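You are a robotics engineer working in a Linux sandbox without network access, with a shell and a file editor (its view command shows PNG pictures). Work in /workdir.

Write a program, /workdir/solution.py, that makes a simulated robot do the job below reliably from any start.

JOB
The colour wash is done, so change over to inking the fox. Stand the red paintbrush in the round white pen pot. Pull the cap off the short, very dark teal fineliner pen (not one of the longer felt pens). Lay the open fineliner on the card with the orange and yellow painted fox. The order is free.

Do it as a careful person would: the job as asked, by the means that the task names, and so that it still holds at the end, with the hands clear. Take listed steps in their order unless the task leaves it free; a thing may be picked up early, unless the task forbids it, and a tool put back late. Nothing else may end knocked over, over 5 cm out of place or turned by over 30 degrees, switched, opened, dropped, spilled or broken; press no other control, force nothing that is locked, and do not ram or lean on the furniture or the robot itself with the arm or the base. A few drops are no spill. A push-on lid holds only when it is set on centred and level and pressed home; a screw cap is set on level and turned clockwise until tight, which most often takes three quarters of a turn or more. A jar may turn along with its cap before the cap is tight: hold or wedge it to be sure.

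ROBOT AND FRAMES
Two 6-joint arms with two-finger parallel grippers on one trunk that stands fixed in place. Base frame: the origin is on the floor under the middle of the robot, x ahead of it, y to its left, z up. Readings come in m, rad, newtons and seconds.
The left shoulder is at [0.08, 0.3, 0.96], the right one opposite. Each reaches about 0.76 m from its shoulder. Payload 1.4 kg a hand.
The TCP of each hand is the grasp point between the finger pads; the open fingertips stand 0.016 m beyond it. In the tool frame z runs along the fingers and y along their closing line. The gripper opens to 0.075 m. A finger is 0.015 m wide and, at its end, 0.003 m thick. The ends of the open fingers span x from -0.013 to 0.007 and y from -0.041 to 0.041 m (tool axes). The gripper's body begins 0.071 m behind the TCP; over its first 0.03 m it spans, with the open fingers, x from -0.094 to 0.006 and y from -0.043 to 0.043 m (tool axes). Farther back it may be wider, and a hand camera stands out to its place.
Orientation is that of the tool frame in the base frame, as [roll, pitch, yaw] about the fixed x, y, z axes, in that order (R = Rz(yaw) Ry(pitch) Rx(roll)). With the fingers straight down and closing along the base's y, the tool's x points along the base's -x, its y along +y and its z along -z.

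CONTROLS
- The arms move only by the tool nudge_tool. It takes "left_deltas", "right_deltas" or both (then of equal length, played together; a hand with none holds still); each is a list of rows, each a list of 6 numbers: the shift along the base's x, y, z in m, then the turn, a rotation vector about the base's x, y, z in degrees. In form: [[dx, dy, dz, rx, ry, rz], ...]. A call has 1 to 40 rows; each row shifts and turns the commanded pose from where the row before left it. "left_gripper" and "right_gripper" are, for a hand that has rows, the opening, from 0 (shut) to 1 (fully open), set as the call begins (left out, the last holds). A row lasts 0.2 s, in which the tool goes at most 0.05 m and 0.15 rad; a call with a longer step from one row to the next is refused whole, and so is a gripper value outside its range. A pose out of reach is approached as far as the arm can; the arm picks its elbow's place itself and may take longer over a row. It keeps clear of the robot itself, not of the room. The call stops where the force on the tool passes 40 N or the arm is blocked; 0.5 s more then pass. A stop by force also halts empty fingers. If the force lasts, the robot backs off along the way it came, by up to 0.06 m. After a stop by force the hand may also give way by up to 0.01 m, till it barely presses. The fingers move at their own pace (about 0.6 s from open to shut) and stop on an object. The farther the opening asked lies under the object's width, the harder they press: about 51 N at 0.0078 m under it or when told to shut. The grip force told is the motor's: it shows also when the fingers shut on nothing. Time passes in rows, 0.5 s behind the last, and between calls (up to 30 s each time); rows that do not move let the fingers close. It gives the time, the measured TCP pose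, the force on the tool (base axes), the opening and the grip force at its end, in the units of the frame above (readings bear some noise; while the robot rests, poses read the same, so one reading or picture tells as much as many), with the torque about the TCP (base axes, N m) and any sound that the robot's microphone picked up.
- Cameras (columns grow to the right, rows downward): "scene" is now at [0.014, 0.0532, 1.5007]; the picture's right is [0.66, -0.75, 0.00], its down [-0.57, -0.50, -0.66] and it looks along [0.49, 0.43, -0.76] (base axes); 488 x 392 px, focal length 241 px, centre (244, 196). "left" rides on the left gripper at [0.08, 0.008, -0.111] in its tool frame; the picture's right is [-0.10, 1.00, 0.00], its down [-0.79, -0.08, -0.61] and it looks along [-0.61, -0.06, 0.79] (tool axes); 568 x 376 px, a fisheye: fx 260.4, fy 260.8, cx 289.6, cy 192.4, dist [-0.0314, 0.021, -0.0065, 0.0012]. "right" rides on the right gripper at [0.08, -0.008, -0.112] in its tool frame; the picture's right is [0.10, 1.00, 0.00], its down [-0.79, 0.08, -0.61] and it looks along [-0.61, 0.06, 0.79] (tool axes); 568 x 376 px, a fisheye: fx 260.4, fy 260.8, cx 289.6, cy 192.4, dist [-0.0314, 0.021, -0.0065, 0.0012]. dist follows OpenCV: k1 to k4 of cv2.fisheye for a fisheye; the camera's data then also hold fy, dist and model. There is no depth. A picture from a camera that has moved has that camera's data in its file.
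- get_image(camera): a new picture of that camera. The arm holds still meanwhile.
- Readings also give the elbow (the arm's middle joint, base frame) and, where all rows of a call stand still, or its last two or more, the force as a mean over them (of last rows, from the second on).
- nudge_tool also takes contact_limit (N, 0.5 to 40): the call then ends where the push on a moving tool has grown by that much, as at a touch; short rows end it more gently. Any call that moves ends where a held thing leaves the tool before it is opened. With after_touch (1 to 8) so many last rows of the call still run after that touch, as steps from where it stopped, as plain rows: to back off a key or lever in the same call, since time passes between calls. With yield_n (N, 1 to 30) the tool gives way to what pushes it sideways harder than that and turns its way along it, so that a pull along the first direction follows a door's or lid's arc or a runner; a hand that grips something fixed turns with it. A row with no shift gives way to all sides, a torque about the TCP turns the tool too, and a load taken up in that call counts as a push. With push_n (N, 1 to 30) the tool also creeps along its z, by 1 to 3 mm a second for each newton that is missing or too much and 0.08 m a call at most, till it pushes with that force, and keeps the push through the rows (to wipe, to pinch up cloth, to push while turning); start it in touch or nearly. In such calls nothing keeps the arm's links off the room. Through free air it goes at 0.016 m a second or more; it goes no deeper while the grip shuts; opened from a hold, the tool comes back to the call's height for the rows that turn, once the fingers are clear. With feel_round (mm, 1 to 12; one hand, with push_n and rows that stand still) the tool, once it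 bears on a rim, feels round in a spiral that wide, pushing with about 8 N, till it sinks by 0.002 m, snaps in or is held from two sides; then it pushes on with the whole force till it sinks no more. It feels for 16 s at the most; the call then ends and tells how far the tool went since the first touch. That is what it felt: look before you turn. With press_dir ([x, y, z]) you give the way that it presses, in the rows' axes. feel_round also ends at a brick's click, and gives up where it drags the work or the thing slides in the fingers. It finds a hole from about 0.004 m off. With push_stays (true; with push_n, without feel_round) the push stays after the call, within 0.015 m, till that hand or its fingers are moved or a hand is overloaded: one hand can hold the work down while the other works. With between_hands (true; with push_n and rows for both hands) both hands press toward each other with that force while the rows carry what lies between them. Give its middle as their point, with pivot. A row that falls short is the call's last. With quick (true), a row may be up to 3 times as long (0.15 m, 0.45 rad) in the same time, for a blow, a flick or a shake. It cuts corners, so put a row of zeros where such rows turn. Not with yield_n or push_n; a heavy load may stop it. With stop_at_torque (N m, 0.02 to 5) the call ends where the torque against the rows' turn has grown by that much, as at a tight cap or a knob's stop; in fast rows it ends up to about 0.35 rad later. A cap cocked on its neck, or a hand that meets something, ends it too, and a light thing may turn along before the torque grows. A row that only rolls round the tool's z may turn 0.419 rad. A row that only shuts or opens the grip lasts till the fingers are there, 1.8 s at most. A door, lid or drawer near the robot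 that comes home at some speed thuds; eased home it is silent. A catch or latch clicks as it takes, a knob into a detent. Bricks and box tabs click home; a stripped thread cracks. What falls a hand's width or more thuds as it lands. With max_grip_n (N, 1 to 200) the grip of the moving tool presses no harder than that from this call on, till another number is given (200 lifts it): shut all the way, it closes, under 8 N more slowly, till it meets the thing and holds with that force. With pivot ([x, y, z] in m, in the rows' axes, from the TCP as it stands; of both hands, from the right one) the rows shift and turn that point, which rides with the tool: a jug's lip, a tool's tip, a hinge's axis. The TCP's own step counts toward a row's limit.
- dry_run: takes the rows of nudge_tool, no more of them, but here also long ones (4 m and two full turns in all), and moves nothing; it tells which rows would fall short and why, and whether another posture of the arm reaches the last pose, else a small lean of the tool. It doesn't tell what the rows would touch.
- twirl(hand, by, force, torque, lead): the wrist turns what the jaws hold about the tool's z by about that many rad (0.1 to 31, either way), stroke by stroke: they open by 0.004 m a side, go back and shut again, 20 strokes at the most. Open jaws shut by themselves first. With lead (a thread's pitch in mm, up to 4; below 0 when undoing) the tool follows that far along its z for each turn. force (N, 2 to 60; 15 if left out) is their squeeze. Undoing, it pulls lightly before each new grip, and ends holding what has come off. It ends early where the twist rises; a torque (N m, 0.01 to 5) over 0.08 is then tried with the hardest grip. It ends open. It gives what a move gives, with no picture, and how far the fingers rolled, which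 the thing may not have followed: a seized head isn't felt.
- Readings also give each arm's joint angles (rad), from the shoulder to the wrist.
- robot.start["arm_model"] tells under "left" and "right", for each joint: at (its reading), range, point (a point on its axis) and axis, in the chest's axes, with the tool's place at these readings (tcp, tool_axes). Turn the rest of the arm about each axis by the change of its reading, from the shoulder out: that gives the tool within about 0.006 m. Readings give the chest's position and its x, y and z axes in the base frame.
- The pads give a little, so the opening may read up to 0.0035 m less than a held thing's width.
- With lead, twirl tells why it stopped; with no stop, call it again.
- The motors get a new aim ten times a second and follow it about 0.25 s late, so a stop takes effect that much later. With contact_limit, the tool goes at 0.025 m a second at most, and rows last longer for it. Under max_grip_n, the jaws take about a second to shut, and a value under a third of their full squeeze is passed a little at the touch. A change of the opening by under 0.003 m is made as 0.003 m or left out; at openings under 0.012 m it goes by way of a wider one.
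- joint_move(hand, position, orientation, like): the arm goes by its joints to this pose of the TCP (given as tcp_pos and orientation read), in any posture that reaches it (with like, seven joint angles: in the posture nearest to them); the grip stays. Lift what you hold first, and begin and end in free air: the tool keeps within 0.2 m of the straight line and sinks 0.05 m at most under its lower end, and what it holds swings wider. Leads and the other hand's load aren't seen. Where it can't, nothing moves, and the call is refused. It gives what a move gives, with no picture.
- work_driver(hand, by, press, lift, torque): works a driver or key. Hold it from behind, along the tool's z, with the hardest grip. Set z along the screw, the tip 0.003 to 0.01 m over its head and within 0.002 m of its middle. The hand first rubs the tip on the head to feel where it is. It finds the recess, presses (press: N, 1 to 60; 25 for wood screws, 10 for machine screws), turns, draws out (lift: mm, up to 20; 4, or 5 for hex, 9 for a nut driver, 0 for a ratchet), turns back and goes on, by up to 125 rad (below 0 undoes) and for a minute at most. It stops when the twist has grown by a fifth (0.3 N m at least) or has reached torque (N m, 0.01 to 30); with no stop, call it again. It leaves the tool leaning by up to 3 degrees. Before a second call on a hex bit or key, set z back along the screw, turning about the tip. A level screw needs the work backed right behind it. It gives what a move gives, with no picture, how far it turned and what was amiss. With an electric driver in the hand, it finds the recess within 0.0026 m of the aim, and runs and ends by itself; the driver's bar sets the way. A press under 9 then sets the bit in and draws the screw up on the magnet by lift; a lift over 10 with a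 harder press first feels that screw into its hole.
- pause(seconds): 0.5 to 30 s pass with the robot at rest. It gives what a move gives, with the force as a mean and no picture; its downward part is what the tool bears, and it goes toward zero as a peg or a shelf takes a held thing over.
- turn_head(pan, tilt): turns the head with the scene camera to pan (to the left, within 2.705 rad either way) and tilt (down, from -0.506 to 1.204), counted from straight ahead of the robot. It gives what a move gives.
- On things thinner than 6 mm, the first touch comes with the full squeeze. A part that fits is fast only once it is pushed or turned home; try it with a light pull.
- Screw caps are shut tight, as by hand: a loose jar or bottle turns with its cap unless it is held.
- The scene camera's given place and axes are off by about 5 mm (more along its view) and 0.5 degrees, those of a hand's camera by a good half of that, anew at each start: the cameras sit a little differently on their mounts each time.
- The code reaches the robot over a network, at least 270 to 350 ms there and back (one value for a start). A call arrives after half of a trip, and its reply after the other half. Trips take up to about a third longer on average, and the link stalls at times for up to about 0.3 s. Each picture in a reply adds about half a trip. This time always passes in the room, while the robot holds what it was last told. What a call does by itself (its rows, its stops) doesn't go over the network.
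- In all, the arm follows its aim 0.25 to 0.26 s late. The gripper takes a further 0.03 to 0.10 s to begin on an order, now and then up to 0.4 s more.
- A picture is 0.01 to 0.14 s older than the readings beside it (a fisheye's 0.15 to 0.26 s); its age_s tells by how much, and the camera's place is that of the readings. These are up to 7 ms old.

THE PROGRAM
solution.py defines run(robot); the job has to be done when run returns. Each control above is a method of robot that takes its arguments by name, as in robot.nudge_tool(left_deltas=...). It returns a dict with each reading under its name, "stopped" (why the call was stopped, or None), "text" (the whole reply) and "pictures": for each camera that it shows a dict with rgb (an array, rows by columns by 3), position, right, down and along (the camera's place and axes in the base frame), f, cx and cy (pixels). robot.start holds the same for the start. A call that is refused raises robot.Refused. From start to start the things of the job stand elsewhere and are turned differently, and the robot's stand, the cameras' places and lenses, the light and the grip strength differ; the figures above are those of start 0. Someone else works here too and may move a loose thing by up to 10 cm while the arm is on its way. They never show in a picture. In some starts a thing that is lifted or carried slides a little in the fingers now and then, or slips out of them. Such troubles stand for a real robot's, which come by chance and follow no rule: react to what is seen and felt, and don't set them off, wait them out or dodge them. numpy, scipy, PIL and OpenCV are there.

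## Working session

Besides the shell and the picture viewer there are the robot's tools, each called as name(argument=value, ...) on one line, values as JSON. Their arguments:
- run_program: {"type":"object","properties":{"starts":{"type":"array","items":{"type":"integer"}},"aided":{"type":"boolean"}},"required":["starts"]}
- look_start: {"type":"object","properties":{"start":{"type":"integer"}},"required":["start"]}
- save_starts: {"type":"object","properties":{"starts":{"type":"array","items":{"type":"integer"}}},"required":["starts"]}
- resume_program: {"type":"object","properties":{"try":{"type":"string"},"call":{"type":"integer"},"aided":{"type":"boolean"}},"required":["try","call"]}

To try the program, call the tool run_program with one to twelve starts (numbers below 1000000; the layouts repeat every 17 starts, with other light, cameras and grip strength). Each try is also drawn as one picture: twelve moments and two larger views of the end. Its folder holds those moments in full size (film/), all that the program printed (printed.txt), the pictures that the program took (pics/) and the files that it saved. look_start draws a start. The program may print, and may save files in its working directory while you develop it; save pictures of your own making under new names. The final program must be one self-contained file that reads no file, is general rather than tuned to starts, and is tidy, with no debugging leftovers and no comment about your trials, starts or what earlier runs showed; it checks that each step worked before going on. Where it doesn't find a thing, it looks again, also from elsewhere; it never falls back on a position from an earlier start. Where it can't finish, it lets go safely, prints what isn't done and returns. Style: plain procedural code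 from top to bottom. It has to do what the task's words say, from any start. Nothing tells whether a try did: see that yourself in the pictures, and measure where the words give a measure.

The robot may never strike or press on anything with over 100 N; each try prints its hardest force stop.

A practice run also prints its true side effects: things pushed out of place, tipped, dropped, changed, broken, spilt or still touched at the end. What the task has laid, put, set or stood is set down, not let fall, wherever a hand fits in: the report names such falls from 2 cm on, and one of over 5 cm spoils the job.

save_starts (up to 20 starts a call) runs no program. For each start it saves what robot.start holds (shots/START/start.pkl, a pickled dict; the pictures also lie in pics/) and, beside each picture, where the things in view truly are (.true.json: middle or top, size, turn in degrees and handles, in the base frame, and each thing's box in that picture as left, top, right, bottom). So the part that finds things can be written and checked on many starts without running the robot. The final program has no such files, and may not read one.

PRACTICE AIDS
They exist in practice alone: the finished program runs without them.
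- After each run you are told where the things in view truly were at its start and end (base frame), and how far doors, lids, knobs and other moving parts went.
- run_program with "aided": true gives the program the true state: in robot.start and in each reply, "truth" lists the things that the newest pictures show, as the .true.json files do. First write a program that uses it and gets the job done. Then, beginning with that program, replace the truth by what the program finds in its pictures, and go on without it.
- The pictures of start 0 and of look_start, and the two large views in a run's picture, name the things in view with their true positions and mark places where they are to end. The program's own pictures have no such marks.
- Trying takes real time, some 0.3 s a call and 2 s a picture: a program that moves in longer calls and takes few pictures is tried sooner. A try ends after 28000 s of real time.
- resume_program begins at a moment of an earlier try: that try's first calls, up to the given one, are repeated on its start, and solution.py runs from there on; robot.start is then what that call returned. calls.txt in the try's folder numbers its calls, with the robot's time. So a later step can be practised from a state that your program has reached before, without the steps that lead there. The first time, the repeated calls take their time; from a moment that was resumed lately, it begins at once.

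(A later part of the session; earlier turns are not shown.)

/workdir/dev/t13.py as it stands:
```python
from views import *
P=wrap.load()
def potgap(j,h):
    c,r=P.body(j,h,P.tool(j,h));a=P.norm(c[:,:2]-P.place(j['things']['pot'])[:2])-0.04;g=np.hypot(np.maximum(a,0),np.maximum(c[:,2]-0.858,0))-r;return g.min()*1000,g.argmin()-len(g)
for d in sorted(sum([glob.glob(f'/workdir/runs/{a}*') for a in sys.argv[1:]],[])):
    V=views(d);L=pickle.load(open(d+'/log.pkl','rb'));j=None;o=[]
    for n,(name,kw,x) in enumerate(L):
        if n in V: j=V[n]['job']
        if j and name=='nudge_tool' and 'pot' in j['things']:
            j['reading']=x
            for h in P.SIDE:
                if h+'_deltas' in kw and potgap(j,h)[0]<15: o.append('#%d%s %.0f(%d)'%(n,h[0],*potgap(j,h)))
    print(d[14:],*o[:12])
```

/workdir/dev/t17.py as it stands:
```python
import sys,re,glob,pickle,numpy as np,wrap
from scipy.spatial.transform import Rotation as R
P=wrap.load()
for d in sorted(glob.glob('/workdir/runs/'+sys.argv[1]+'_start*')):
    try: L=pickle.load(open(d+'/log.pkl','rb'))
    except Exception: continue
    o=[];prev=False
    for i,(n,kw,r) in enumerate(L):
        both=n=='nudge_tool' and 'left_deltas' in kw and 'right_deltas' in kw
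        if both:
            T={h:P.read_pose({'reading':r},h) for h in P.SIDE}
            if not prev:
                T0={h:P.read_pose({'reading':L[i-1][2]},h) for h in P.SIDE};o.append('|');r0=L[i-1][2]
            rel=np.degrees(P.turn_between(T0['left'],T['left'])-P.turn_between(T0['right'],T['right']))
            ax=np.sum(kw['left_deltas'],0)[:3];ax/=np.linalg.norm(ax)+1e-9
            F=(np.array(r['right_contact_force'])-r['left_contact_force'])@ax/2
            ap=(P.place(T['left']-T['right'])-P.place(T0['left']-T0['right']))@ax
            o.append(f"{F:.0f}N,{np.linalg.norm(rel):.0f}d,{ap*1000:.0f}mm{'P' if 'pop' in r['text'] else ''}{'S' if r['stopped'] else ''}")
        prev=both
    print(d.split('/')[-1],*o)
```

```bash
cd /workdir; cat dev/src/f_run.py
```

```text
# ---------------------------------------------------------------- the job

def do_fineliner(job):
    """Uncaps the fineliner and lays it on the card, going on from however far that has got."""
    if not holder_of(job, "pen", "open pen", "cap"):
        find(job, "card")
        pick_up(job, find_pen(job), plan_on_card)
    if holder_of(job, "pen") and not holder_of(job, "cap"):
        pull_cap(job, holder_of(job, "pen"))
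    if holder_of(job, "cap"):
        put_on_desk(job, holder_of(job, "cap"))
    hand = holder_of(job, "open pen")
    if hand is None:
        return
    park_both(job)
    spot(job, [look(job, "scene")], "card")
    cost, rod = plan_on_card(job, hand, job["held"][hand])
    if cost > 30:
        put_on_desk(job, hand)
        raise RuntimeError("the card is out of reach with this grip")
    lay_down(job, hand, rod, onto="card")


def do_cap(job):
    """Picks up a cap that has fallen on the bare desk, and sets it down out of the way."""
    if not holder_of(job, "cap"):
        point = place(job["things"]["cap"])
        found = [pose for view in look_at(job, point) for score, pose in candidates(view, "cap", point, 0.2)
                 if score > SEEN["cap"] and room_at(job, place(pose))[0] > 0.02]
        if not found:
            raise LookupError("the fallen cap is not on the bare desk")
        job["things"]["cap"] = found[0]
        pick_up(job, "cap")
    put_on_desk(job, holder_of(job, "cap"))


def check_cap(job):
    return "cap" in job["set down"]


def shows_pen(job, views):
    """Whether the pictures show the whole fineliner, dark against the card, where it was last seen."""
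    poses = job["things"]["open pen"] @ shift(y=np.linspace(-0.01, 0.01, 11))
    return likeness(views, "dark line", poses).max() > 0.5


def check_pen(job):
    """Whether a close look shows the open fineliner lying on the card."""
    if not job["uncapped"] or any(job["held"].values()):
        return False
    find(job, "card")
    views = look_at(job, place(job["things"]["card"]))
    spot(job, views, "card")
    card = job["things"]["card"]
    if not (spot(job, views, "open pen") and shows_pen(job, views)):
        return False
    points = transform(np.linalg.inv(card) @ job["things"]["open pen"], along_rod("open pen", 3))
    return bool(np.all((CARD_HALF - np.abs(points[:, :2])).min(1) > [-0.012, 0.015, -0.012]))


def do_brush(job):
    """Stands the brush in the pot, going on from however far that has got. The free hand watches from the side."""
    if not holder_of(job, "brush"):
        find(job, "pot")
        find(job, "brush")
        pick_up(job, "brush", plan_in_pot)
    hand = holder_of(job, "brush")
    park_both(job)
    cost, rod = plan_in_pot(job, hand, job["held"][hand])
    if cost > 30:
        put_on_desk(job, hand)
        raise RuntimeError("the pot is out of reach with this grip")
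    rod = shift(*-place(job["things"]["pot"])) @ rod

    def goal(height, grip):
        return shift(z=height) @ shift(*place(job["things"]["pot"])) @ rod @ np.linalg.inv(grip)

    travel(job, hand, goal(POT_HEIGHT + 0.04, job["held"][hand][1]))
    look(job, hand)
    look_at(job, place(job["things"]["pot"]) + [0, 0, POT_HEIGHT + 0.01])
    for height in (POT_HEIGHT + 0.012, 0.04):
        views = [look(job, "scene"), look(job, OTHER[hand])]
        check_unmoved(job, views, "pot", 0.015)
        grip = np.linalg.inv(tool(job, hand)) @ measure_load(job, hand, [view for view in views if view["sure"]])
        if min(gap_to_room(job, *body(job, hand, goal(0, grip))), solve(job, hand, goal(0, grip))[1]) < 0:
            raise RuntimeError("the brush has slid in the fingers")
        settle(job, hand, goal(height, grip), 0.004, step=0.008)
    check_unmoved(job, [look(job, "scene"), look(job, OTHER[hand])], "pot", 0.015)
    park(job, OTHER[hand])
    touch_down(job, hand, goal(0.004, grip), -0.003)
    job["potted"] = True
    let_go(job, hand, PICK_OPENING)


def standing_score(job, views):
    """How well the pictures agree with the brush standing on the pot's floor and leaning on its rim."""
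    def score(bearing, x, y):
        foot = np.stack([x, y, POT_FLOOR + 0 * x], -1)
        up = place(turn("z", bearing) @ shift(POT_RADIUS - 0.007, 0, POT_HEIGHT)) - foot
        slant = turn("z", np.arctan2(up[:, 1], up[:, 0])) @ turn("y", np.pi / 2 + np.arccos(up[:, 2] / norm(up)))
        return likeness(views, "brush", job["things"]["pot"] @ shift(*foot.T) @ slant)

    bearings = np.radians(np.arange(0, 360, 60))
    return max(maximise(score, [bearing, 0, 0], [0.5, 0.024, 0.024], rounds=3)[1] for bearing in bearings)


def check_brush(job):
    """Whether the brush is seen to stand in the pot."""
    if "brush" not in job["lifted"] or any(job["held"].values()):
        return False
    views = [find(job, "pot")] + look_at(job, place(job["things"]["pot"]) + [0, 0, POT_HEIGHT])
    job["potted"] = standing_score(job, views) > 0.25
    return job["potted"]


def get_ready(job):
    """Folds the arms away, fits the hand cameras' mounts, maps the desk and locates the hands over it."""
    robot = job["robot"]
    robot.turn_head(pan=0.1, tilt=1.0)
    for hand in SIDE:
        glide(job, hand, shift(z=0.04) @ tool(job, hand), step=0.015)
        park(job, hand)
        pictures = [robot.start["pictures"][hand], robot.get_image(camera=hand)["pictures"][hand]]
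        job["mount"][hand] = fit_mount(hand, pictures, opening(job, hand))
    scene = look(job, "scene")
    map_desk(job, scene)
    for name in ("pot", "brush"):
        for _, pose in candidates(scene, name)[:1]:
            job["things"][name] = pose
    for hand in SIDE:
        at_start = dict(job, reading=robot.start)
        locate_hand(at_start, make_view(at_start, hand, robot.start["pictures"][hand]))
        if not job["sightings"][hand]:
            look_at(job, MAP.reshape(-1, 3)[job["room"].argmax()], [hand])


def clear_hands(job):
    """Sets down whatever is still held and folds the arms away."""
    for hand in list(SIDE) * 2:
        try:
            if job["held"][hand]:
                put_on_desk(job, hand)
            park(job, hand)
        except (RuntimeError, job["robot"].Refused) as trouble:
            print(f"The {hand} hand is not clear yet: {trouble}.")


def achieve(job, work, is_done, tries=8):
    """Works at one part of the job until it is seen to be done or the tries are used up, and clears the hands."""
    done = False
    for tries_left in range(tries, -1, -1):
        try:
            done = is_done(job)
            if done or not tries_left:
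                break
            work(job)
        except (RuntimeError, job["robot"].Refused) as trouble:
            print(f"A step has failed: {trouble}.")
        except LookupError as trouble:
            print(f"Giving up this part: {trouble}.")
            break
    clear_hands(job)
    return done


def run(robot):
    job = {"robot": robot, "reading": robot.start, "things": {}, "held": dict.fromkeys(SIDE),
           "lifted": set(), "set down": set(), "uncapped": False, "potted": False,
           "sightings": {hand: [] for hand in SIDE}, "bias": dict.fromkeys(SIDE, np.zeros(6)),
           "offset": dict.fromkeys(SIDE, np.eye(4)), "twist": dict.fromkeys(SIDE, np.eye(4)),
           "mount": {hand: make_pose(*MOUNT[hand]) for hand in SIDE}}
    try:
        get_ready(job)
    except (RuntimeError, robot.Refused) as trouble:
        print(f"Nothing is done: {trouble}.")
        return
    pen_done = achieve(job, do_fineliner, check_pen)
    if pen_done:
        achieve(job, do_cap, check_cap, tries=3)
    brush_done = achieve(job, do_brush, check_brush)
    if not (pen_done and shows_pen(job, [look(job, "scene")])):
        pen_done = achieve(job, do_fineliner, check_pen, tries=4)
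    parts = {"pulling the cap off the fineliner": job["uncapped"],
             "laying the open fineliner on the fox card": pen_done,
             "standing the paintbrush in the pen pot": brush_done}
    for part, done in parts.items():
        print(f"{'Done' if done else 'Not done'}: {part}.")
```

run_program(starts=[3400,3401,3402,3403,3404,3405,3406,3407,3415])

```text
start 3400: the program ran to its end; ended at 258 s after 123 calls; force stops 0; side effects: none; picture: runs/032_start3400/film.png
truly, at the start (base frame, m): red paintbrush middle [0.479, 0.097, 0.764], turned -45.0 degrees; pen pot middle [0.425, 0.274, 0.809], turned -20.0 degrees; fineliner middle [0.342, 0.37, 0.765], turned -45.0 degrees; painted fox card middle [0.608, 0.495, 0.76], turned -47.0 degrees; fineliner cap middle [0.306, 0.336, 0.765], turned -45.0 degrees; clear ruler middle [0.429, 0.578, 0.761], turned -15.0 degrees; dark red pen cap middle [0.44, 0.599, 0.764], turned -101.0 degrees; dark red felt pen middle [0.509, 0.585, 0.764], turned -101.0 degrees; pencil middle [0.255, 0.58, 0.764], turned -42.0 degrees; scarlet felt pen middle [0.46, 0.634, 0.764], turned -112.0 degrees; orange felt pen middle [0.571, 0.605, 0.764], turned 73.0 degrees; salmon pen cap middle [0.448, 0.65, 0.764], turned -100.0 degrees; salmon felt pen middle [0.517, 0.637, 0.764], turned -100.0 degrees; scarlet pen cap middle [0.395, 0.66, 0.764], turned -112.0 degrees; orange pen cap middle [0.638, 0.585, 0.764], turned 73.0 degrees; blank card middle [0.767, 0.202, 0.76], turned -48.0 degrees
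truly, at the end (base frame, m): red paintbrush middle [0.437, 0.288, 0.84], turned -127.0 degrees; pen pot middle [0.425, 0.274, 0.809], turned -20.0 degrees; fineliner middle [0.601, 0.488, 0.765], turned -38.0 degrees; painted fox card middle [0.608, 0.495, 0.76], turned -47.0 degrees; pencil middle [0.255, 0.58, 0.764], turned -42.0 degrees; pencil sketch card middle [0.291, 0.684, 0.76], turned -41.0 degrees; clear ruler middle [0.429, 0.578, 0.761], turned -15.0 degrees; scarlet pen cap middle [0.395, 0.66, 0.764], turned -112.0 degrees; dark red pen cap middle [0.44, 0.599, 0.764], turned -101.0 degrees; salmon pen cap middle [0.448, 0.65, 0.764], turned -100.0 degrees; scarlet felt pen middle [0.46, 0.634, 0.764], turned -112.0 degrees; dark red felt pen middle [0.509, 0.585, 0.764], turned -101.0 degrees
truly, parts that move: spray button slides from 0 (shut) to 5 (open) mm: -0 at the start, -0 to -0 on the way, -0 at the end
Done: pulling the cap off the fineliner.
Done: laying the open fineliner on the fox card.
Done: standing the paintbrush in the pen pot.

start 3401: the program ran to its end; ended at 266 s after 127 calls; force stops 0; side effects: none; picture: runs/032_start3401/film.png
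truly, at the start (base frame, m): red paintbrush middle [0.55, -0.185, 0.764], turned -45.0 degrees; pen pot middle [0.486, -0.103, 0.809], turned 130.0 degrees; fineliner middle [0.413, 0.088, 0.765], turned -45.0 degrees; painted fox card middle [0.679, 0.212, 0.76], turned -47.0 degrees; pencil middle [0.325, 0.297, 0.764], turned -42.0 degrees; scarlet pen cap middle [0.466, 0.377, 0.764], turned -112.0 degrees; clear ruler middle [0.5, 0.295, 0.761], turned -15.0 degrees; dark red pen cap middle [0.511, 0.316, 0.764], turned -101.0 degrees; pencil sketch card middle [0.362, 0.402, 0.76], turned -41.0 degrees; salmon pen cap middle [0.519, 0.367, 0.764], turned -100.0 degrees; scarlet felt pen middle [0.531, 0.351, 0.764], turned -112.0 degrees; dark red felt pen middle [0.579, 0.302, 0.764], turned -101.0 degrees; salmon felt pen middle [0.588, 0.355, 0.764], turned -100.0 degrees; orange felt pen middle [0.642, 0.323, 0.764], turned 73.0 degrees; fineliner cap middle [0.377, 0.054, 0.765], turned -45.0 degrees; plum felt pen middle [0.617, 0.452, 0.766], turned 173.0 degrees
truly, at the end (base frame, m): red paintbrush middle [0.493, -0.085, 0.84], turned -15.0 degrees; pen pot middle [0.487, -0.103, 0.809], turned 130.0 degrees; fineliner middle [0.679, 0.211, 0.766], turned -75.0 degrees; painted fox card middle [0.679, 0.212, 0.76], turned -47.0 degrees; fan rotor middle [0.384, 0.603, 0.875], turned to 0.0 degrees (shut 0.0, open 360.0); pencil sketch card middle [0.362, 0.402, 0.76], turned -41.0 degrees; pencil middle [0.325, 0.297, 0.764], turned -42.0 degrees; card drying fan middle [0.399, 0.618, 0.846], turned -45.0 degrees; scarlet felt pen middle [0.531, 0.351, 0.764], turned -112.0 degrees
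truly, parts that move: fan rotor turns from 0 (shut) to 360 (open) degrees: 0 at the start, 0 to 0 on the way, 0 at the end; fan switch slides from 0 (shut) to 12 (open) mm: 0 at the start, 0 to 0 on the way, 0 at the end; spray button slides from 0 (shut) to 5 (open) mm: -0 at the start, -0 to -0 on the way, -0 at the end
Done: pulling the cap off the fineliner.
Done: laying the open fineliner on the fox card.
Done: standing the paintbrush in the pen pot.

start 3402: the program ran to its end; ended at 257 s after 116 calls; force stops 0; side effects: none; picture: runs/032_start3402/film.png
truly, at the start (base frame, m): red paintbrush middle [0.308, -0.17, 0.764], turned -90.0 degrees; pen pot middle [0.473, -0.134, 0.809], turned 105.0 degrees; fineliner middle [0.404, 0.12, 0.765], turned -90.0 degrees; painted fox card middle [0.68, 0.02, 0.76], turned -92.0 degrees; pencil middle [0.49, 0.33, 0.764], turned -87.0 degrees; fineliner cap middle [0.355, 0.121, 0.765], turned -90.0 degrees; blank card middle [0.585, -0.3, 0.76], turned -93.0 degrees; pencil sketch card middle [0.59, 0.378, 0.76], turned -86.0 degrees; clear ruler middle [0.612, 0.205, 0.761], turned -60.0 degrees; scarlet pen cap middle [0.646, 0.287, 0.764], turned -157.0 degrees; dark red pen cap middle [0.635, 0.212, 0.764], turned -146.0 degrees; salmon pen cap middle [0.677, 0.243, 0.764], turned -145.0 degrees; scarlet felt pen middle [0.673, 0.223, 0.764], turned -157.0 degrees; orange paint pan middle [0.715, -0.292, 0.766], turned -90.0 degrees; yellow paint pan middle [0.715, -0.33, 0.766], turned -50.0 degrees; dark red felt pen middle [0.673, 0.154, 0.764], turned -146.0 degrees
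truly, at the end (base frame, m): red paintbrush middle [0.492, -0.129, 0.84], turned -31.0 degrees; pen pot middle [0.473, -0.134, 0.809], turned 105.0 degrees; fineliner middle [0.671, 0.024, 0.765], turned -62.0 degrees; painted fox card middle [0.68, 0.02, 0.76], turned -92.0 degrees; pencil middle [0.49, 0.33, 0.764], turned -87.0 degrees
truly, parts that move: spray button slides from 0 (shut) to 5 (open) mm: -0 at the start, -0 to -0 on the way, -0 at the end
Done: pulling the cap off the fineliner.
Done: laying the open fineliner on the fox card.
Done: standing the paintbrush in the pen pot.

start 3403: the program ran to its end; ended at 276 s after 128 calls; force stops 0; side effects: none; picture: runs/032_start3403/film.png
truly, at the start (base frame, m): red paintbrush middle [0.258, -0.22, 0.764], turned -90.0 degrees; pen pot middle [0.333, -0.066, 0.809], turned -160.0 degrees; fineliner middle [0.354, 0.07, 0.765], turned -90.0 degrees; painted fox card middle [0.63, -0.03, 0.76], turned -92.0 degrees; pencil middle [0.44, 0.28, 0.764], turned -87.0 degrees; blank card middle [0.535, -0.35, 0.76], turned -93.0 degrees; pencil sketch card middle [0.54, 0.328, 0.76], turned -86.0 degrees; scarlet pen cap middle [0.596, 0.237, 0.764], turned -157.0 degrees; clear ruler middle [0.562, 0.155, 0.761], turned -60.0 degrees; dark red pen cap middle [0.585, 0.162, 0.764], turned -146.0 degrees; fineliner cap middle [0.305, 0.071, 0.765], turned -90.0 degrees; salmon pen cap middle [0.627, 0.193, 0.764], turned -145.0 degrees; scarlet felt pen middle [0.623, 0.173, 0.764], turned -157.0 degrees; orange paint pan middle [0.665, -0.342, 0.766], turned -90.0 degrees; yellow paint pan middle [0.665, -0.38, 0.766], turned -50.0 degrees; red paint pan middle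 [0.665, -0.418, 0.766], turned -10.0 degrees
truly, at the end (base frame, m): red paintbrush middle [0.349, -0.056, 0.84], turned -94.0 degrees; pen pot middle [0.333, -0.066, 0.809], turned -160.0 degrees; fineliner middle [0.625, -0.023, 0.766], turned -51.0 degrees; painted fox card middle [0.632, -0.028, 0.76], turned -92.0 degrees; pencil middle [0.44, 0.28, 0.764], turned -87.0 degrees; paper ball middle [0.48, -0.68, 0.775], turned -70.0 degrees
truly, parts that move: spray button slides from 0 (shut) to 5 (open) mm: -0 at the start, -0 to -0 on the way, -0 at the end
Done: pulling the cap off the fineliner.
Done: laying the open fineliner on the fox card.
Done: standing the paintbrush in the pen pot.

start 3404: the program ran to its end; ended at 267 s after 124 calls; force stops 0; side effects: none; picture: runs/032_start3404/film.png
truly, at the start (base frame, m): red paintbrush middle [0.258, -0.07, 0.764], turned -90.0 degrees; pen pot middle [0.324, 0.149, 0.809], turned 158.0 degrees; fineliner middle [0.354, 0.22, 0.765], turned -90.0 degrees; painted fox card middle [0.63, 0.12, 0.76], turned -92.0 degrees; fineliner cap middle [0.305, 0.221, 0.765], turned -90.0 degrees; pencil middle [0.44, 0.43, 0.764], turned -87.0 degrees; clear ruler middle [0.562, 0.305, 0.761], turned -60.0 degrees; blank card middle [0.535, -0.2, 0.76], turned -93.0 degrees; dark red pen cap middle [0.585, 0.312, 0.764], turned -146.0 degrees; scarlet pen cap middle [0.596, 0.387, 0.764], turned -157.0 degrees; scarlet felt pen middle [0.623, 0.323, 0.764], turned -157.0 degrees; pencil sketch card middle [0.54, 0.478, 0.76], turned -86.0 degrees; salmon pen cap middle [0.627, 0.343, 0.764], turned -145.0 degrees; dark red felt pen middle [0.623, 0.254, 0.764], turned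 -146.0 degrees; paper ball middle [0.48, -0.53, 0.775], turned -70.0 degrees; red paint pan middle [0.665, -0.268, 0.766], turned -10.0 degrees
truly, at the end (base frame, m): red paintbrush middle [0.245, 0.19, 0.841], turned 24.0 degrees; pen pot middle [0.238, 0.172, 0.809], turned 159.0 degrees; fineliner middle [0.622, 0.125, 0.765], turned 146.0 degrees; painted fox card middle [0.63, 0.121, 0.76], turned -92.0 degrees; pencil middle [0.44, 0.43, 0.764], turned -87.0 degrees; paper ball middle [0.48, -0.53, 0.775], turned -70.0 degrees; pencil sketch card middle [0.54, 0.478, 0.76], turned -86.0 degrees
truly, parts that move: spray button slides from 0 (shut) to 5 (open) mm: -0 at the start, -0 to -0 on the way, -0 at the end
Done: pulling the cap off the fineliner.
Done: laying the open fineliner on the fox card.
Done: standing the paintbrush in the pen pot.

start 3405: the program ran to its end; ended at 282 s after 127 calls; force stops 0; side effects: none; picture: runs/032_start3405/film.png
truly, at the start (base frame, m): red paintbrush middle [0.308, -0.27, 0.764], turned -90.0 degrees; pen pot middle [0.338, -0.185, 0.809], turned 29.0 degrees; fineliner middle [0.404, 0.02, 0.765], turned -90.0 degrees; painted fox card middle [0.68, -0.08, 0.76], turned -92.0 degrees; pencil middle [0.49, 0.23, 0.764], turned -87.0 degrees; pencil sketch card middle [0.59, 0.278, 0.76], turned -86.0 degrees; blank card middle [0.585, -0.4, 0.76], turned -93.0 degrees; scarlet pen cap middle [0.646, 0.187, 0.764], turned -157.0 degrees; fineliner cap middle [0.355, 0.021, 0.765], turned -90.0 degrees; clear ruler middle [0.612, 0.105, 0.761], turned -60.0 degrees; dark red pen cap middle [0.635, 0.112, 0.764], turned -146.0 degrees; salmon pen cap middle [0.677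, 0.143, 0.764], turned -145.0 degrees; orange paint pan middle [0.715, -0.392, 0.766], turned -90.0 degrees; scarlet felt pen middle [0.673, 0.123, 0.764], turned -157.0 degrees; fan switch middle [0.734, 0.387, 0.788], slid to 0.0 (shut 0.0, open 0.012); fan rotor middle [0.748, 0.405, 0.875], turned to 0.0 degrees (shut 0.0, open 360.0)
truly, at the end (base frame, m): red paintbrush middle [0.357, -0.185, 0.84], turned -103.0 degrees; pen pot middle [0.338, -0.185, 0.809], turned 29.0 degrees; fineliner middle [0.667, -0.081, 0.765], turned -120.0 degrees; painted fox card middle [0.68, -0.08, 0.76], turned -92.0 degrees
truly, parts that move: fan switch slides from 0 (shut) to 12 (open) mm: 0 at the start, 0 to 0 on the way, 0 at the end; fan rotor turns from 0 (shut) to 360 (open) degrees: 0 at the start, 0 to 0 on the way, 0 at the end; spray button slides from 0 (shut) to 5 (open) mm: -0 at the start, -0 to -0 on the way, -0 at the end
Done: pulling the cap off the fineliner.
Done: laying the open fineliner on the fox card.
Done: standing the paintbrush in the pen pot.

start 3406: the program ran to its end; ended at 264 s after 120 calls; force stops 0; side effects: none; picture: runs/032_start3406/film.png
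truly, at the start (base frame, m): red paintbrush middle [0.308, -0.27, 0.764], turned -90.0 degrees; pen pot middle [0.342, -0.118, 0.809], turned -5.0 degrees; fineliner middle [0.404, 0.02, 0.765], turned -90.0 degrees; painted fox card middle [0.68, -0.08, 0.76], turned -92.0 degrees; pencil middle [0.49, 0.23, 0.764], turned -87.0 degrees; pencil sketch card middle [0.59, 0.278, 0.76], turned -86.0 degrees; blank card middle [0.585, -0.4, 0.76], turned -93.0 degrees; scarlet pen cap middle [0.646, 0.187, 0.764], turned -157.0 degrees; fineliner cap middle [0.355, 0.021, 0.765], turned -90.0 degrees; clear ruler middle [0.612, 0.105, 0.761], turned -60.0 degrees; dark red pen cap middle [0.635, 0.112, 0.764], turned -146.0 degrees; salmon pen cap middle [0.677, 0.143, 0.764], turned -145.0 degrees; orange paint pan middle [0.715, -0.392, 0.766], turned -90.0 degrees; scarlet felt pen middle [0.673, 0.123, 0.764], turned -157.0 degrees; fan switch middle [0.734, 0.387, 0.788], slid to 0.0 (shut 0.0, open 0.012); yellow paint pan middle [0.715, -0.43, 0.766], turned -50.0 degrees
truly, at the end (base frame, m): red paintbrush middle [0.361, -0.12, 0.84], turned -78.0 degrees; pen pot middle [0.342, -0.118, 0.809], turned -5.0 degrees; fineliner middle [0.675, -0.079, 0.765], turned -50.0 degrees; painted fox card middle [0.68, -0.079, 0.76], turned -92.0 degrees
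truly, parts that move: fan switch slides from 0 (shut) to 12 (open) mm: 0 at the start, 0 to 0 on the way, 0 at the end; fan rotor turns from 0 (shut) to 360 (open) degrees: 0 at the start, 0 to 0 on the way, 0 at the end; spray button slides from 0 (shut) to 5 (open) mm: -0 at the start, -0 to -0 on the way, -0 at the end
Done: pulling the cap off the fineliner.
Done: laying the open fineliner on the fox card.
Done: standing the paintbrush in the pen pot.

start 3407: the program ran to its end; ended at 273 s after 127 calls; force stops 0; side effects: none; picture: runs/032_start3407/film.png
truly, at the start (base frame, m): red paintbrush middle [0.308, -0.17, 0.764], turned -90.0 degrees; pen pot middle [0.355, 0.045, 0.809], turned 100.0 degrees; fineliner middle [0.404, 0.12, 0.765], turned -90.0 degrees; painted fox card middle [0.68, 0.02, 0.76], turned -92.0 degrees; pencil middle [0.49, 0.33, 0.764], turned -87.0 degrees; fineliner cap middle [0.355, 0.121, 0.765], turned -90.0 degrees; blank card middle [0.585, -0.3, 0.76], turned -93.0 degrees; pencil sketch card middle [0.59, 0.378, 0.76], turned -86.0 degrees; clear ruler middle [0.612, 0.205, 0.761], turned -60.0 degrees; scarlet pen cap middle [0.646, 0.287, 0.764], turned -157.0 degrees; dark red pen cap middle [0.635, 0.212, 0.764], turned -146.0 degrees; salmon pen cap middle [0.677, 0.243, 0.764], turned -145.0 degrees; scarlet felt pen middle [0.673, 0.223, 0.764], turned -157.0 degrees; orange paint pan middle [0.715, -0.292, 0.766], turned -90.0 degrees; yellow paint pan middle [0.715, -0.33, 0.766], turned -50.0 degrees; dark red felt pen middle [0.673, 0.154, 0.764], turned -146.0 degrees
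truly, at the end (base frame, m): red paintbrush middle [0.371, 0.057, 0.841], turned 0.0 degrees; pen pot middle [0.355, 0.045, 0.809], turned 100.0 degrees; fineliner middle [0.667, 0.016, 0.766], turned 140.0 degrees; painted fox card middle [0.674, 0.024, 0.76], turned -92.0 degrees; pencil middle [0.49, 0.33, 0.764], turned -87.0 degrees
truly, parts that move: spray button slides from 0 (shut) to 5 (open) mm: -0 at the start, -0 to -0 on the way, -0 at the end
Done: pulling the cap off the fineliner.
Done: laying the open fineliner on the fox card.
Done: standing the paintbrush in the pen pot.

start 3415: the program ran to its end; ended at 285 s after 133 calls; force stops 0; side effects: none; picture: runs/032_start3415/film.png
truly, at the start (base frame, m): red paintbrush middle [0.479, -0.185, 0.764], turned -45.0 degrees; pen pot middle [0.404, -0.084, 0.809], turned 42.0 degrees; fineliner middle [0.342, 0.088, 0.765], turned -45.0 degrees; painted fox card middle [0.608, 0.212, 0.76], turned -47.0 degrees; dark red pen cap middle [0.44, 0.316, 0.764], turned -101.0 degrees; clear ruler middle [0.429, 0.295, 0.761], turned -15.0 degrees; scarlet pen cap middle [0.395, 0.377, 0.764], turned -112.0 degrees; salmon pen cap middle [0.448, 0.367, 0.764], turned -100.0 degrees; scarlet felt pen middle [0.46, 0.351, 0.764], turned -112.0 degrees; dark red felt pen middle [0.509, 0.302, 0.764], turned -101.0 degrees; salmon felt pen middle [0.517, 0.355, 0.764], turned -100.0 degrees; pencil middle [0.255, 0.297, 0.764], turned -42.0 degrees; pencil sketch card middle [0.291, 0.402, 0.76], turned -41.0 degrees; orange felt pen middle [0.571, 0.323, 0.764], turned 73.0 degrees; plum felt pen middle [0.547, 0.452, 0.766], turned 173.0 degrees; violet felt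 pen middle [0.557, 0.451, 0.766], turned 173.0 degrees
truly, at the end (base frame, m): red paintbrush middle [0.423, -0.081, 0.84], turned 42.0 degrees; pen pot middle [0.404, -0.084, 0.809], turned 42.0 degrees; fineliner middle [0.606, 0.218, 0.765], turned 172.0 degrees; painted fox card middle [0.605, 0.214, 0.76], turned -47.0 degrees; fan rotor middle [0.313, 0.603, 0.875], turned to 0.0 degrees (shut 0.0, open 360.0); pencil sketch card middle [0.291, 0.402, 0.76], turned -41.0 degrees; card drying fan middle [0.329, 0.618, 0.846], turned -45.0 degrees; pencil middle [0.255, 0.297, 0.764], turned -42.0 degrees; clear ruler middle [0.429, 0.295, 0.761], turned -15.0 degrees; scarlet felt pen middle [0.46, 0.351, 0.764], turned -112.0 degrees; desk lamp middle [0.364, 0.789, 0.988], turned -33.0 degrees
truly, parts that move: fan switch slides from 0 (shut) to 12 (open) mm: 0 at the start, 0 to 0 on the way, 0 at the end; fan rotor turns from 0 (shut) to 360 (open) degrees: 0 at the start, 0 to 0 on the way, 0 at the end; spray button slides from 0 (shut) to 5 (open) mm: -0 at the start, -0 to -0 on the way, -0 at the end
Done: pulling the cap off the fineliner.
Done: laying the open fineliner on the fox card.
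Done: standing the paintbrush in the pen pot.
```

```bash
cd /workdir/dev; python3 t17.py 032; python3 t13.py 032; python3 t29.py 032; grep -l "failed" ../runs/032_*/printed.txt
```

```text
032_start3400 | 8N,1d,8mm 9N,2d,11mm 2N,29d,167mmP
032_start3401 | 5N,1d,4mm 11N,2d,6mm 5N,24d,107mmP
032_start3402 | 4N,1d,4mm 8N,2d,6mm 3N,23d,99mmP
032_start3403 | 5N,1d,3mm -1N,15d,66mmP
032_start3404 | 2N,1d,3mm 1N,15d,61mmP
032_start3405 | 3N,1d,2mm 3N,14d,64mmP
032_start3406 | 3N,0d,2mm 4N,1d,5mm -3N,23d,90mmP
032_start3407 | 4N,1d,3mm 5N,2d,6mm 1N,25d,117mmP
032_start3415 | 1N,1d,3mm 7N,1d,6mm 8N,24d,107mmP
032_start3400
032_start3401 #117r 12(-54) #118r 13(-54) #119r 13(-54)
032_start3402
032_start3403
032_start3404
032_start3405 #95r 15(-41) #97r 15(-41)
032_start3406
032_start3407
032_start3415
2_start3400 [(27, 14), (27, 6), (27, 2)] way 0.14
2_start3401 [(18, 14), (19, 6), (18, 2)] way 0.13
2_start3402 [(21, 14), (21, 6), (21, 3)] way 0.12
2_start3403 [(28, 14), (28, 7), (28, 6)] way 0.13
2_start3404 [(25, 13), (26, 7), (26, 5)] way 0.12
2_start3405 [(26, 14), (27, 7), (27, 5)] way 0.13
2_start3406 [(29, 13), (30, 7), (29, 5)] way 0.12
2_start3407 [(34, 14), (34, 6), (34, 3)] way 0.13
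2_start3415 [(23, 11), (26, 9), (25, 5)] way 0.11
```

```bash
cd /workdir/dev; cat src/e_skills.py
```

```text
# ---------------------------------------------------------------- picking up and putting down

def holder_of(job, *names):
    return next((hand for hand, load in job["held"].items() if load and load[0] in names), None)


def plan_put(job, hand, load, rods, dislike):
    """Cost and the best of these poses for laying the load down, rolled about its axis to suit the arm."""
    index, roll = combinations(np.arange(len(rods)), np.radians(np.arange(-50, 51, 10)))
    rods = rods[index] @ turn("x", roll)
    poses = resting(rods @ np.linalg.inv(load[1]), RELEASE_OPENING)
    cost, best = cheapest(job, hand, poses, dislike[index] + 6 * roll ** 2, RELEASE_OPENING, load)
    return cost, rods[best]


def plan_on_desk(job, hand, load):
    """A place well within the bare desk and near the hand, with the lead end toward the robot if that can be had."""
    spots, size = MAP[::15, ::15].reshape(-1, 3), LENGTH[load[0]] / 2
    room = room_at(job, spots)
    for name, reach in (("pot", 0.08), ("card", 0.09), ("brush", 0.08)):
        if name in job["things"] and name != load[0]:
            room = np.minimum(room, norm(spots - middle(name, job["things"][name])) - reach)
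    dislike = 4 * tightness(room - size / 2, size / 2 + 0.06) + 3 * norm(spots - place(tool(job, hand)))
    dislike += 3 * np.abs(spots[:, 1]) + 8 * edge_risk(job, spots)
    index, heading = combinations(np.argsort(dislike)[:40], np.radians(np.arange(0, 360, 20)))
    rods = lying(load[0], spots[index, 0], spots[index, 1], heading)
    return plan_put(job, hand, load, rods, dislike[index] + 20 * size * (1 + np.cos(heading)))


def plan_on_card(job, hand, load):
    """A place on the card that leaves both ends of the pen well inside its edges."""
    x, y, heading = combinations(np.linspace(-0.04, 0.04, 9), np.linspace(-0.03, 0.03, 7),
                                 np.radians(np.arange(0, 360, 10)))
    ends = np.abs(np.c_[x, y]) + LENGTH[load[0]] / 2 * np.abs(np.c_[np.cos(heading), np.sin(heading)])
    spare = (CARD_HALF - ends).min(1)
    card = job["things"]["card"]
    middles = transform(card, np.c_[x, y, 0 * x])
    rods = lying(load[0], middles[:, 0], middles[:, 1], heading + heading_of(card))
    return plan_put(job, hand, load, rods, 25 * np.hypot(x, y) + 80 * np.maximum(0.018 - spare, 0))


def plan_in_pot(job, hand, load):
    """The brush standing on its handle in the middle of the pot, leaning a little away from the hand."""
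    bearing, lean = combinations(np.radians(np.arange(-180, 180, 10)), np.radians(np.arange(8, 30, 3)))
    rods = (job["things"]["pot"] @ turn("z", bearing) @ shift(-POT_HEIGHT / 2 * np.tan(lean), 0, POT_FLOOR)
            @ turn("y", np.pi / 2 + lean))
    poses = rods @ np.linalg.inv(load[1])
    entry = shift(z=TRAVEL_HEIGHT - DESK) @ poses
    cost, best = cheapest(job, hand, poses, 10 * (lean - 0.25) ** 2 + strain(job, hand, entry), PICK_OPENING)
    return cost, rods[best]


def plan_pick(job, name, plan_onward):
    """Hand and tool pose, in the rod's frame, for a grip that also suits the next step where there is one."""
    rod, rolls, plans = job["things"][name], np.radians(np.arange(-16, 17, 4)), []
    for backward in (0, 1):
        for hand, lean in zip(*combinations(list(SIDE), np.radians([-25, -12, 0, 12, 25, 40]))):
            reach = LENGTH[name] / 2 if backward else GRIP_AT[name]
            grip = shift(z=PINCH) @ turn("y", lean) @ turn("z", np.pi * backward) @ shift(reach)
            grasps = turn("x", rolls) @ np.linalg.inv(grip)
            cost, best = cheapest(job, hand, rod @ grasps, 25 * rolls ** 2 + 2 * lean ** 2, PICK_OPENING)
            if cost < 20:
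                usable = plan_onward and (name == "open pen" or not backward)
                onward = min(plan_onward(job, hand, (name, grip))[0], 30) if usable else 30
                plans.append((cost + onward, str(hand), grasps[best]))
    if not plans:
        raise RuntimeError(f"neither hand can get at the {name}")
    return min(plans, key=lambda plan: plan[0])[1:]


def follow_pot(job, views):
    """Notes where the pot, as an obstacle, stands now. False if these pictures have lost sight of it."""
    return "pot" not in job["things"] or job["potted"] or spot(job, views, "pot")


def hover(job, hand, pose, width=None):
    """Goes to above a low pose and fails if the pot has come in the way. Tells whether the pot is in sight."""
    load = job["held"][hand]
    travel(job, hand, raised(job, hand, pose, load), width)
    in_sight = follow_pot(job, [look(job, hand), look(job, "scene")])
    if gap_to_room(job, *body(job, hand, pose, load=load)) < -0.002:
        raise RuntimeError("the pot is in the hand's way")
    return in_sight


def pick_up(job, name, plan_onward=None):
    """Takes a rod off the desk, looking at it again on the way down.

    If the pot goes out of sight on the way there, the arm first draws back once to see where it stands.
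    """
    for _ in range(2):
        park_both(job)
        follow_pot(job, [look(job, "scene")])
        hand, grasp = plan_pick(job, name, plan_onward)
        if hover(job, hand, job["things"][name] @ grasp, PICK_OPENING):
            break
    for height, tolerance in ((0.04, 0.008), (0.012, 0.004)):
        settle(job, hand, shift(z=height) @ job["things"][name] @ grasp, tolerance, step=height / 2)
        check_unmoved(job, [look(job, hand)], name, 2 * tolerance)
    goal = job["things"][name] @ grasp
    glide(job, hand, resting(goal, PICK_OPENING), step=0.006)
    set_grip(job, hand, RELEASE_OPENING)
    touch_down(job, hand, shift(z=-0.002) @ goal, 0.002)
    set_grip(job, hand, 0)
    if not 0.005 < opening(job, hand) < 0.013:
        set_grip(job, hand, PICK_OPENING)
        raise RuntimeError(f"the fingers did not close on the {name}")
    grip = np.linalg.inv(tool(job, hand)) @ job["things"][name]
    slant, backward = np.arctan(-grip[2, 0] / grip[0, 0]), grip[0, 0] < 0
    job["held"][hand] = name, shift(grip[0, 3], 0, grip[2, 3]) @ turn("y", slant) @ turn("z", np.pi * backward)
    job["lifted"].add(name)
    glide(job, hand, shift(z=0.03) @ tool(job, hand), step=0.008)
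    rise(job, hand)


def let_go(job, hand, width=RELEASE_OPENING):
    """Opens the fingers, at first only so far that the load can settle, and draws them off as far as there is room."""
    name, grip = job["held"][hand]
    inward = (tool(job, hand) @ grip)[:3, 2]
    job["set down"].add(name)
    unload(job, hand)
    set_grip(job, hand, max(opening(job, hand) + 0.004, 0.0125))
    set_grip(job, hand, width)
    way = shift(*np.outer(-inward, np.linspace(0, 0.025, 5))) @ tool(job, hand)
    free = np.minimum(gap_to_room(job, *body(job, hand, way)), 0.012)
    nudge(job, {hand: np.concatenate([shift(z=[0, 0.006]) @ way[0], shift(z=0.012) @ way[free >= free[0]]])})
    rise(job, hand)


def lay_down(job, hand, rod, onto=None):
    """Lays the load at this pose, following the thing that it is to lie on."""
    def goal():
        return resting(rod @ np.linalg.inv(job["held"][hand][1]), RELEASE_OPENING)

    hover(job, hand, goal())
    settle(job, hand, shift(z=0.045) @ goal(), 0.008)
    view = look(job, hand)
    if onto:
        before = place(job["things"][onto])
        check_unmoved(job, [view], onto, 0.015)
        rod = shift(*place(job["things"][onto]) - before) @ rod
        measure_load(job, hand, [view])
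    settle(job, hand, shift(z=0.012) @ goal(), 0.004, step=0.01)
    touch_down(job, hand, goal(), 0 if view["sure"] else 0.01)
    let_go(job, hand)


def put_on_desk(job, hand):
    """Lays the load on the bare desk. One that sits too askew in the fingers for that is levelled by the desk."""
    park(job, OTHER[hand])
    name = job["held"][hand][0]
    for load in (job["held"][hand], (name, shift(LENGTH[name] / 2, 0, PINCH))):
        cost, rod = plan_on_desk(job, hand, load)
        if cost < np.inf:
            job["held"][hand] = load
            return lay_down(job, hand, rod)
    raise RuntimeError("no free place on the desk is within reach")


# ---------------------------------------------------------------- the cap

def cap_grasp(roll, lean):
    """The pulling tool's pose in the pen's frame: so near the cap's end that the fingers miss the barrel."""
    return shift(-0.0035) @ turn("x", roll) @ turn("y", -lean) @ shift(0.001, 0, -0.005)


def plan_pull(job, holder):
    """The pen's pose in the air, and the other hand's grasp on its cap, that leave both arms room to recoil."""
    puller, grip = OTHER[holder], job["held"][holder][1]
    x, y, heading, roll, spread, lean = combinations(
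        np.arange(0.28, 0.58, 0.04), np.arange(-0.2, 0.33, 0.04), np.radians(np.arange(120, 241, 15)),
        np.radians([15, 30, 45, 60, 75]), np.radians([90, 110]), np.radians([20, 35]))
    pens = shift(x, y, TRAVEL_HEIGHT + 0.04) @ turn("z", heading) @ turn("x", np.pi + SIDE[holder] * roll)
    grasps = cap_grasp(SIDE[puller] * spread, lean)
    costs = (roll - spread / 2) ** 2 + spread + lean + 8 * edge_risk(job, place(pens @ shift(0.12)))
    for along in (-0.17, -0.11, -0.05, 0.02, 0.09):
        below = place(pens @ shift(along))
        costs += 8 * np.maximum(0.08 - room_at(job, below), 0)
        if "pot" in job["things"]:
            costs += 8 * np.maximum(0.08 - norm(below[:, :2] - place(job["things"]["pot"])[:2]), 0)
    tools = {holder: pens @ np.linalg.inv(grip), puller: pens @ grasps}
    costs += sum(strain(job, hand, tools[hand]) for hand in SIDE)
    best = np.argsort(costs)[:400]
    costs, arms = costs[best], []
    for hand, way in ((holder, -1), (puller, 1)):
        forces = np.linspace(0, way * HARDEST_PULL * pens[best, :3, 0], 4)
        recoil = pulling(job, hand, tools[hand][best], forces)
        centres, radii = body(job, hand, recoil, PICK_OPENING)
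        gaps = np.minimum(gap_to_room(job, centres, radii), gap_to_own_arm(centres, radii))
        costs += strain(job, hand, recoil[2]) + 30 * np.maximum(0.04 - gaps, 0).sum(0) + tightness(gaps[0], 0.04)
        costs += 15 * norm(place(recoil[1] - recoil[0]))
        arms.append((centres[0], radii))
    costs += tightness(gap_between(*arms), 0.02)
    return costs.min(), pens[best[costs.argmin()]], grasps[best[costs.argmin()]]


def held_end_thickness(job, hand):
    view = look(job, hand)
    return end_thickness(view, measure_load(job, hand, [view]))


def take_cap(job, holder):
    """Holds the pen out and closes the other hand on its cap. Gives the cap's pose in that hand."""
    puller = OTHER[holder]
    park(job, puller)
    rise(job, holder)
    cap_is_out = held_end_thickness(job, holder) > BARREL_THICKNESS and job["held"][holder][1][0, 3] > 0.04
    cost, pen, grasp = plan_pull(job, holder)
    if cost > 30 or not cap_is_out:
        put_on_desk(job, holder)
        raise RuntimeError("the cap can't be reached with this grip on the pen")
    travel(job, holder, pen @ np.linalg.inv(job["held"][holder][1]))
    pen = measure_load(job, holder, [look(job, holder)])
    travel(job, puller, pen @ grasp @ shift(z=-0.08), PICK_OPENING)
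    for back, tolerance in ((0.028, 0.004), (0, 0.002)):
        pen = measure_load(job, holder, [look(job, holder), look(job, puller)])
        settle(job, puller, pen @ grasp @ shift(z=-back), tolerance, step=0.008)
    set_grip(job, puller, 0)
    return np.linalg.inv(cap_grasp(0, np.arcsin(-grasp[0, 2])))


def draw_apart(job, holder, axis):
    """Pulls harder and harder along the axis until the hands part, easing off in between in case of a jam.

    Tells whether they have parted, and whether the cap was heard to pop.
    """
    puller, start = OTHER[holder], {hand: tool(job, hand) for hand in SIDE}
    levels, popped = list(range(0, HARDEST_PULL + 1, PULL_STEP)) * 2 + [0], False
    for before, level in zip(levels, levels[1:]):
        forces = np.outer(np.linspace(before, level, abs(level - before) + 1), axis)
        nudge(job, {holder: pulling(job, holder, start[holder], -forces),
                    puller: pulling(job, puller, start[puller], forces)}, still=1, may_stop=True)
        popped |= "pop" in job["reading"]["text"]
        apart = place(tool(job, puller) - start[puller] - tool(job, holder) + start[holder]) @ axis
        if apart > 0.045 or job["reading"]["stopped"]:
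            break
    return apart > 0.03, popped


def pull_cap(job, holder):
    """Pulls the cap off with the other hand, and sorts out what each hand then holds."""
    puller, cap_grip = OTHER[holder], take_cap(job, holder)
    pen_grip, job["held"][holder] = job["held"][holder][1], None
    job["things"]["cap"] = lying_under("cap", tool(job, puller) @ cap_grip)
    parted, popped = draw_apart(job, holder, (tool(job, holder) @ pen_grip)[:3, 0])
    has_pen, has_cap = opening(job, holder) > EMPTY_OPENING, parted and opening(job, puller) > EMPTY_OPENING
    if not has_cap:
        set_grip(job, puller, PICK_OPENING)
        glide(job, puller, tool(job, puller) @ shift(z=-0.06), may_stop=True)
    job["held"][holder] = "pen", pen_grip
    looks_open = has_pen and held_end_thickness(job, holder) < (BARREL_THICKNESS if popped else NIB_THICKNESS)
    job["uncapped"] = looks_open or (popped and has_cap)
    if job["uncapped"]:
        job["held"][holder] = "open pen", pen_grip @ shift(LENGTH["open pen"] - LENGTH["pen"])
    if has_cap:
        job["held"][puller] = "cap" if job["uncapped"] or has_pen else "pen", cap_grip
    if not has_pen:
        unload(job, holder)
        raise RuntimeError("the pen was drawn out of the holding hand")
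    if not job["uncapped"]:
        raise RuntimeError("the cap did not come off")
```

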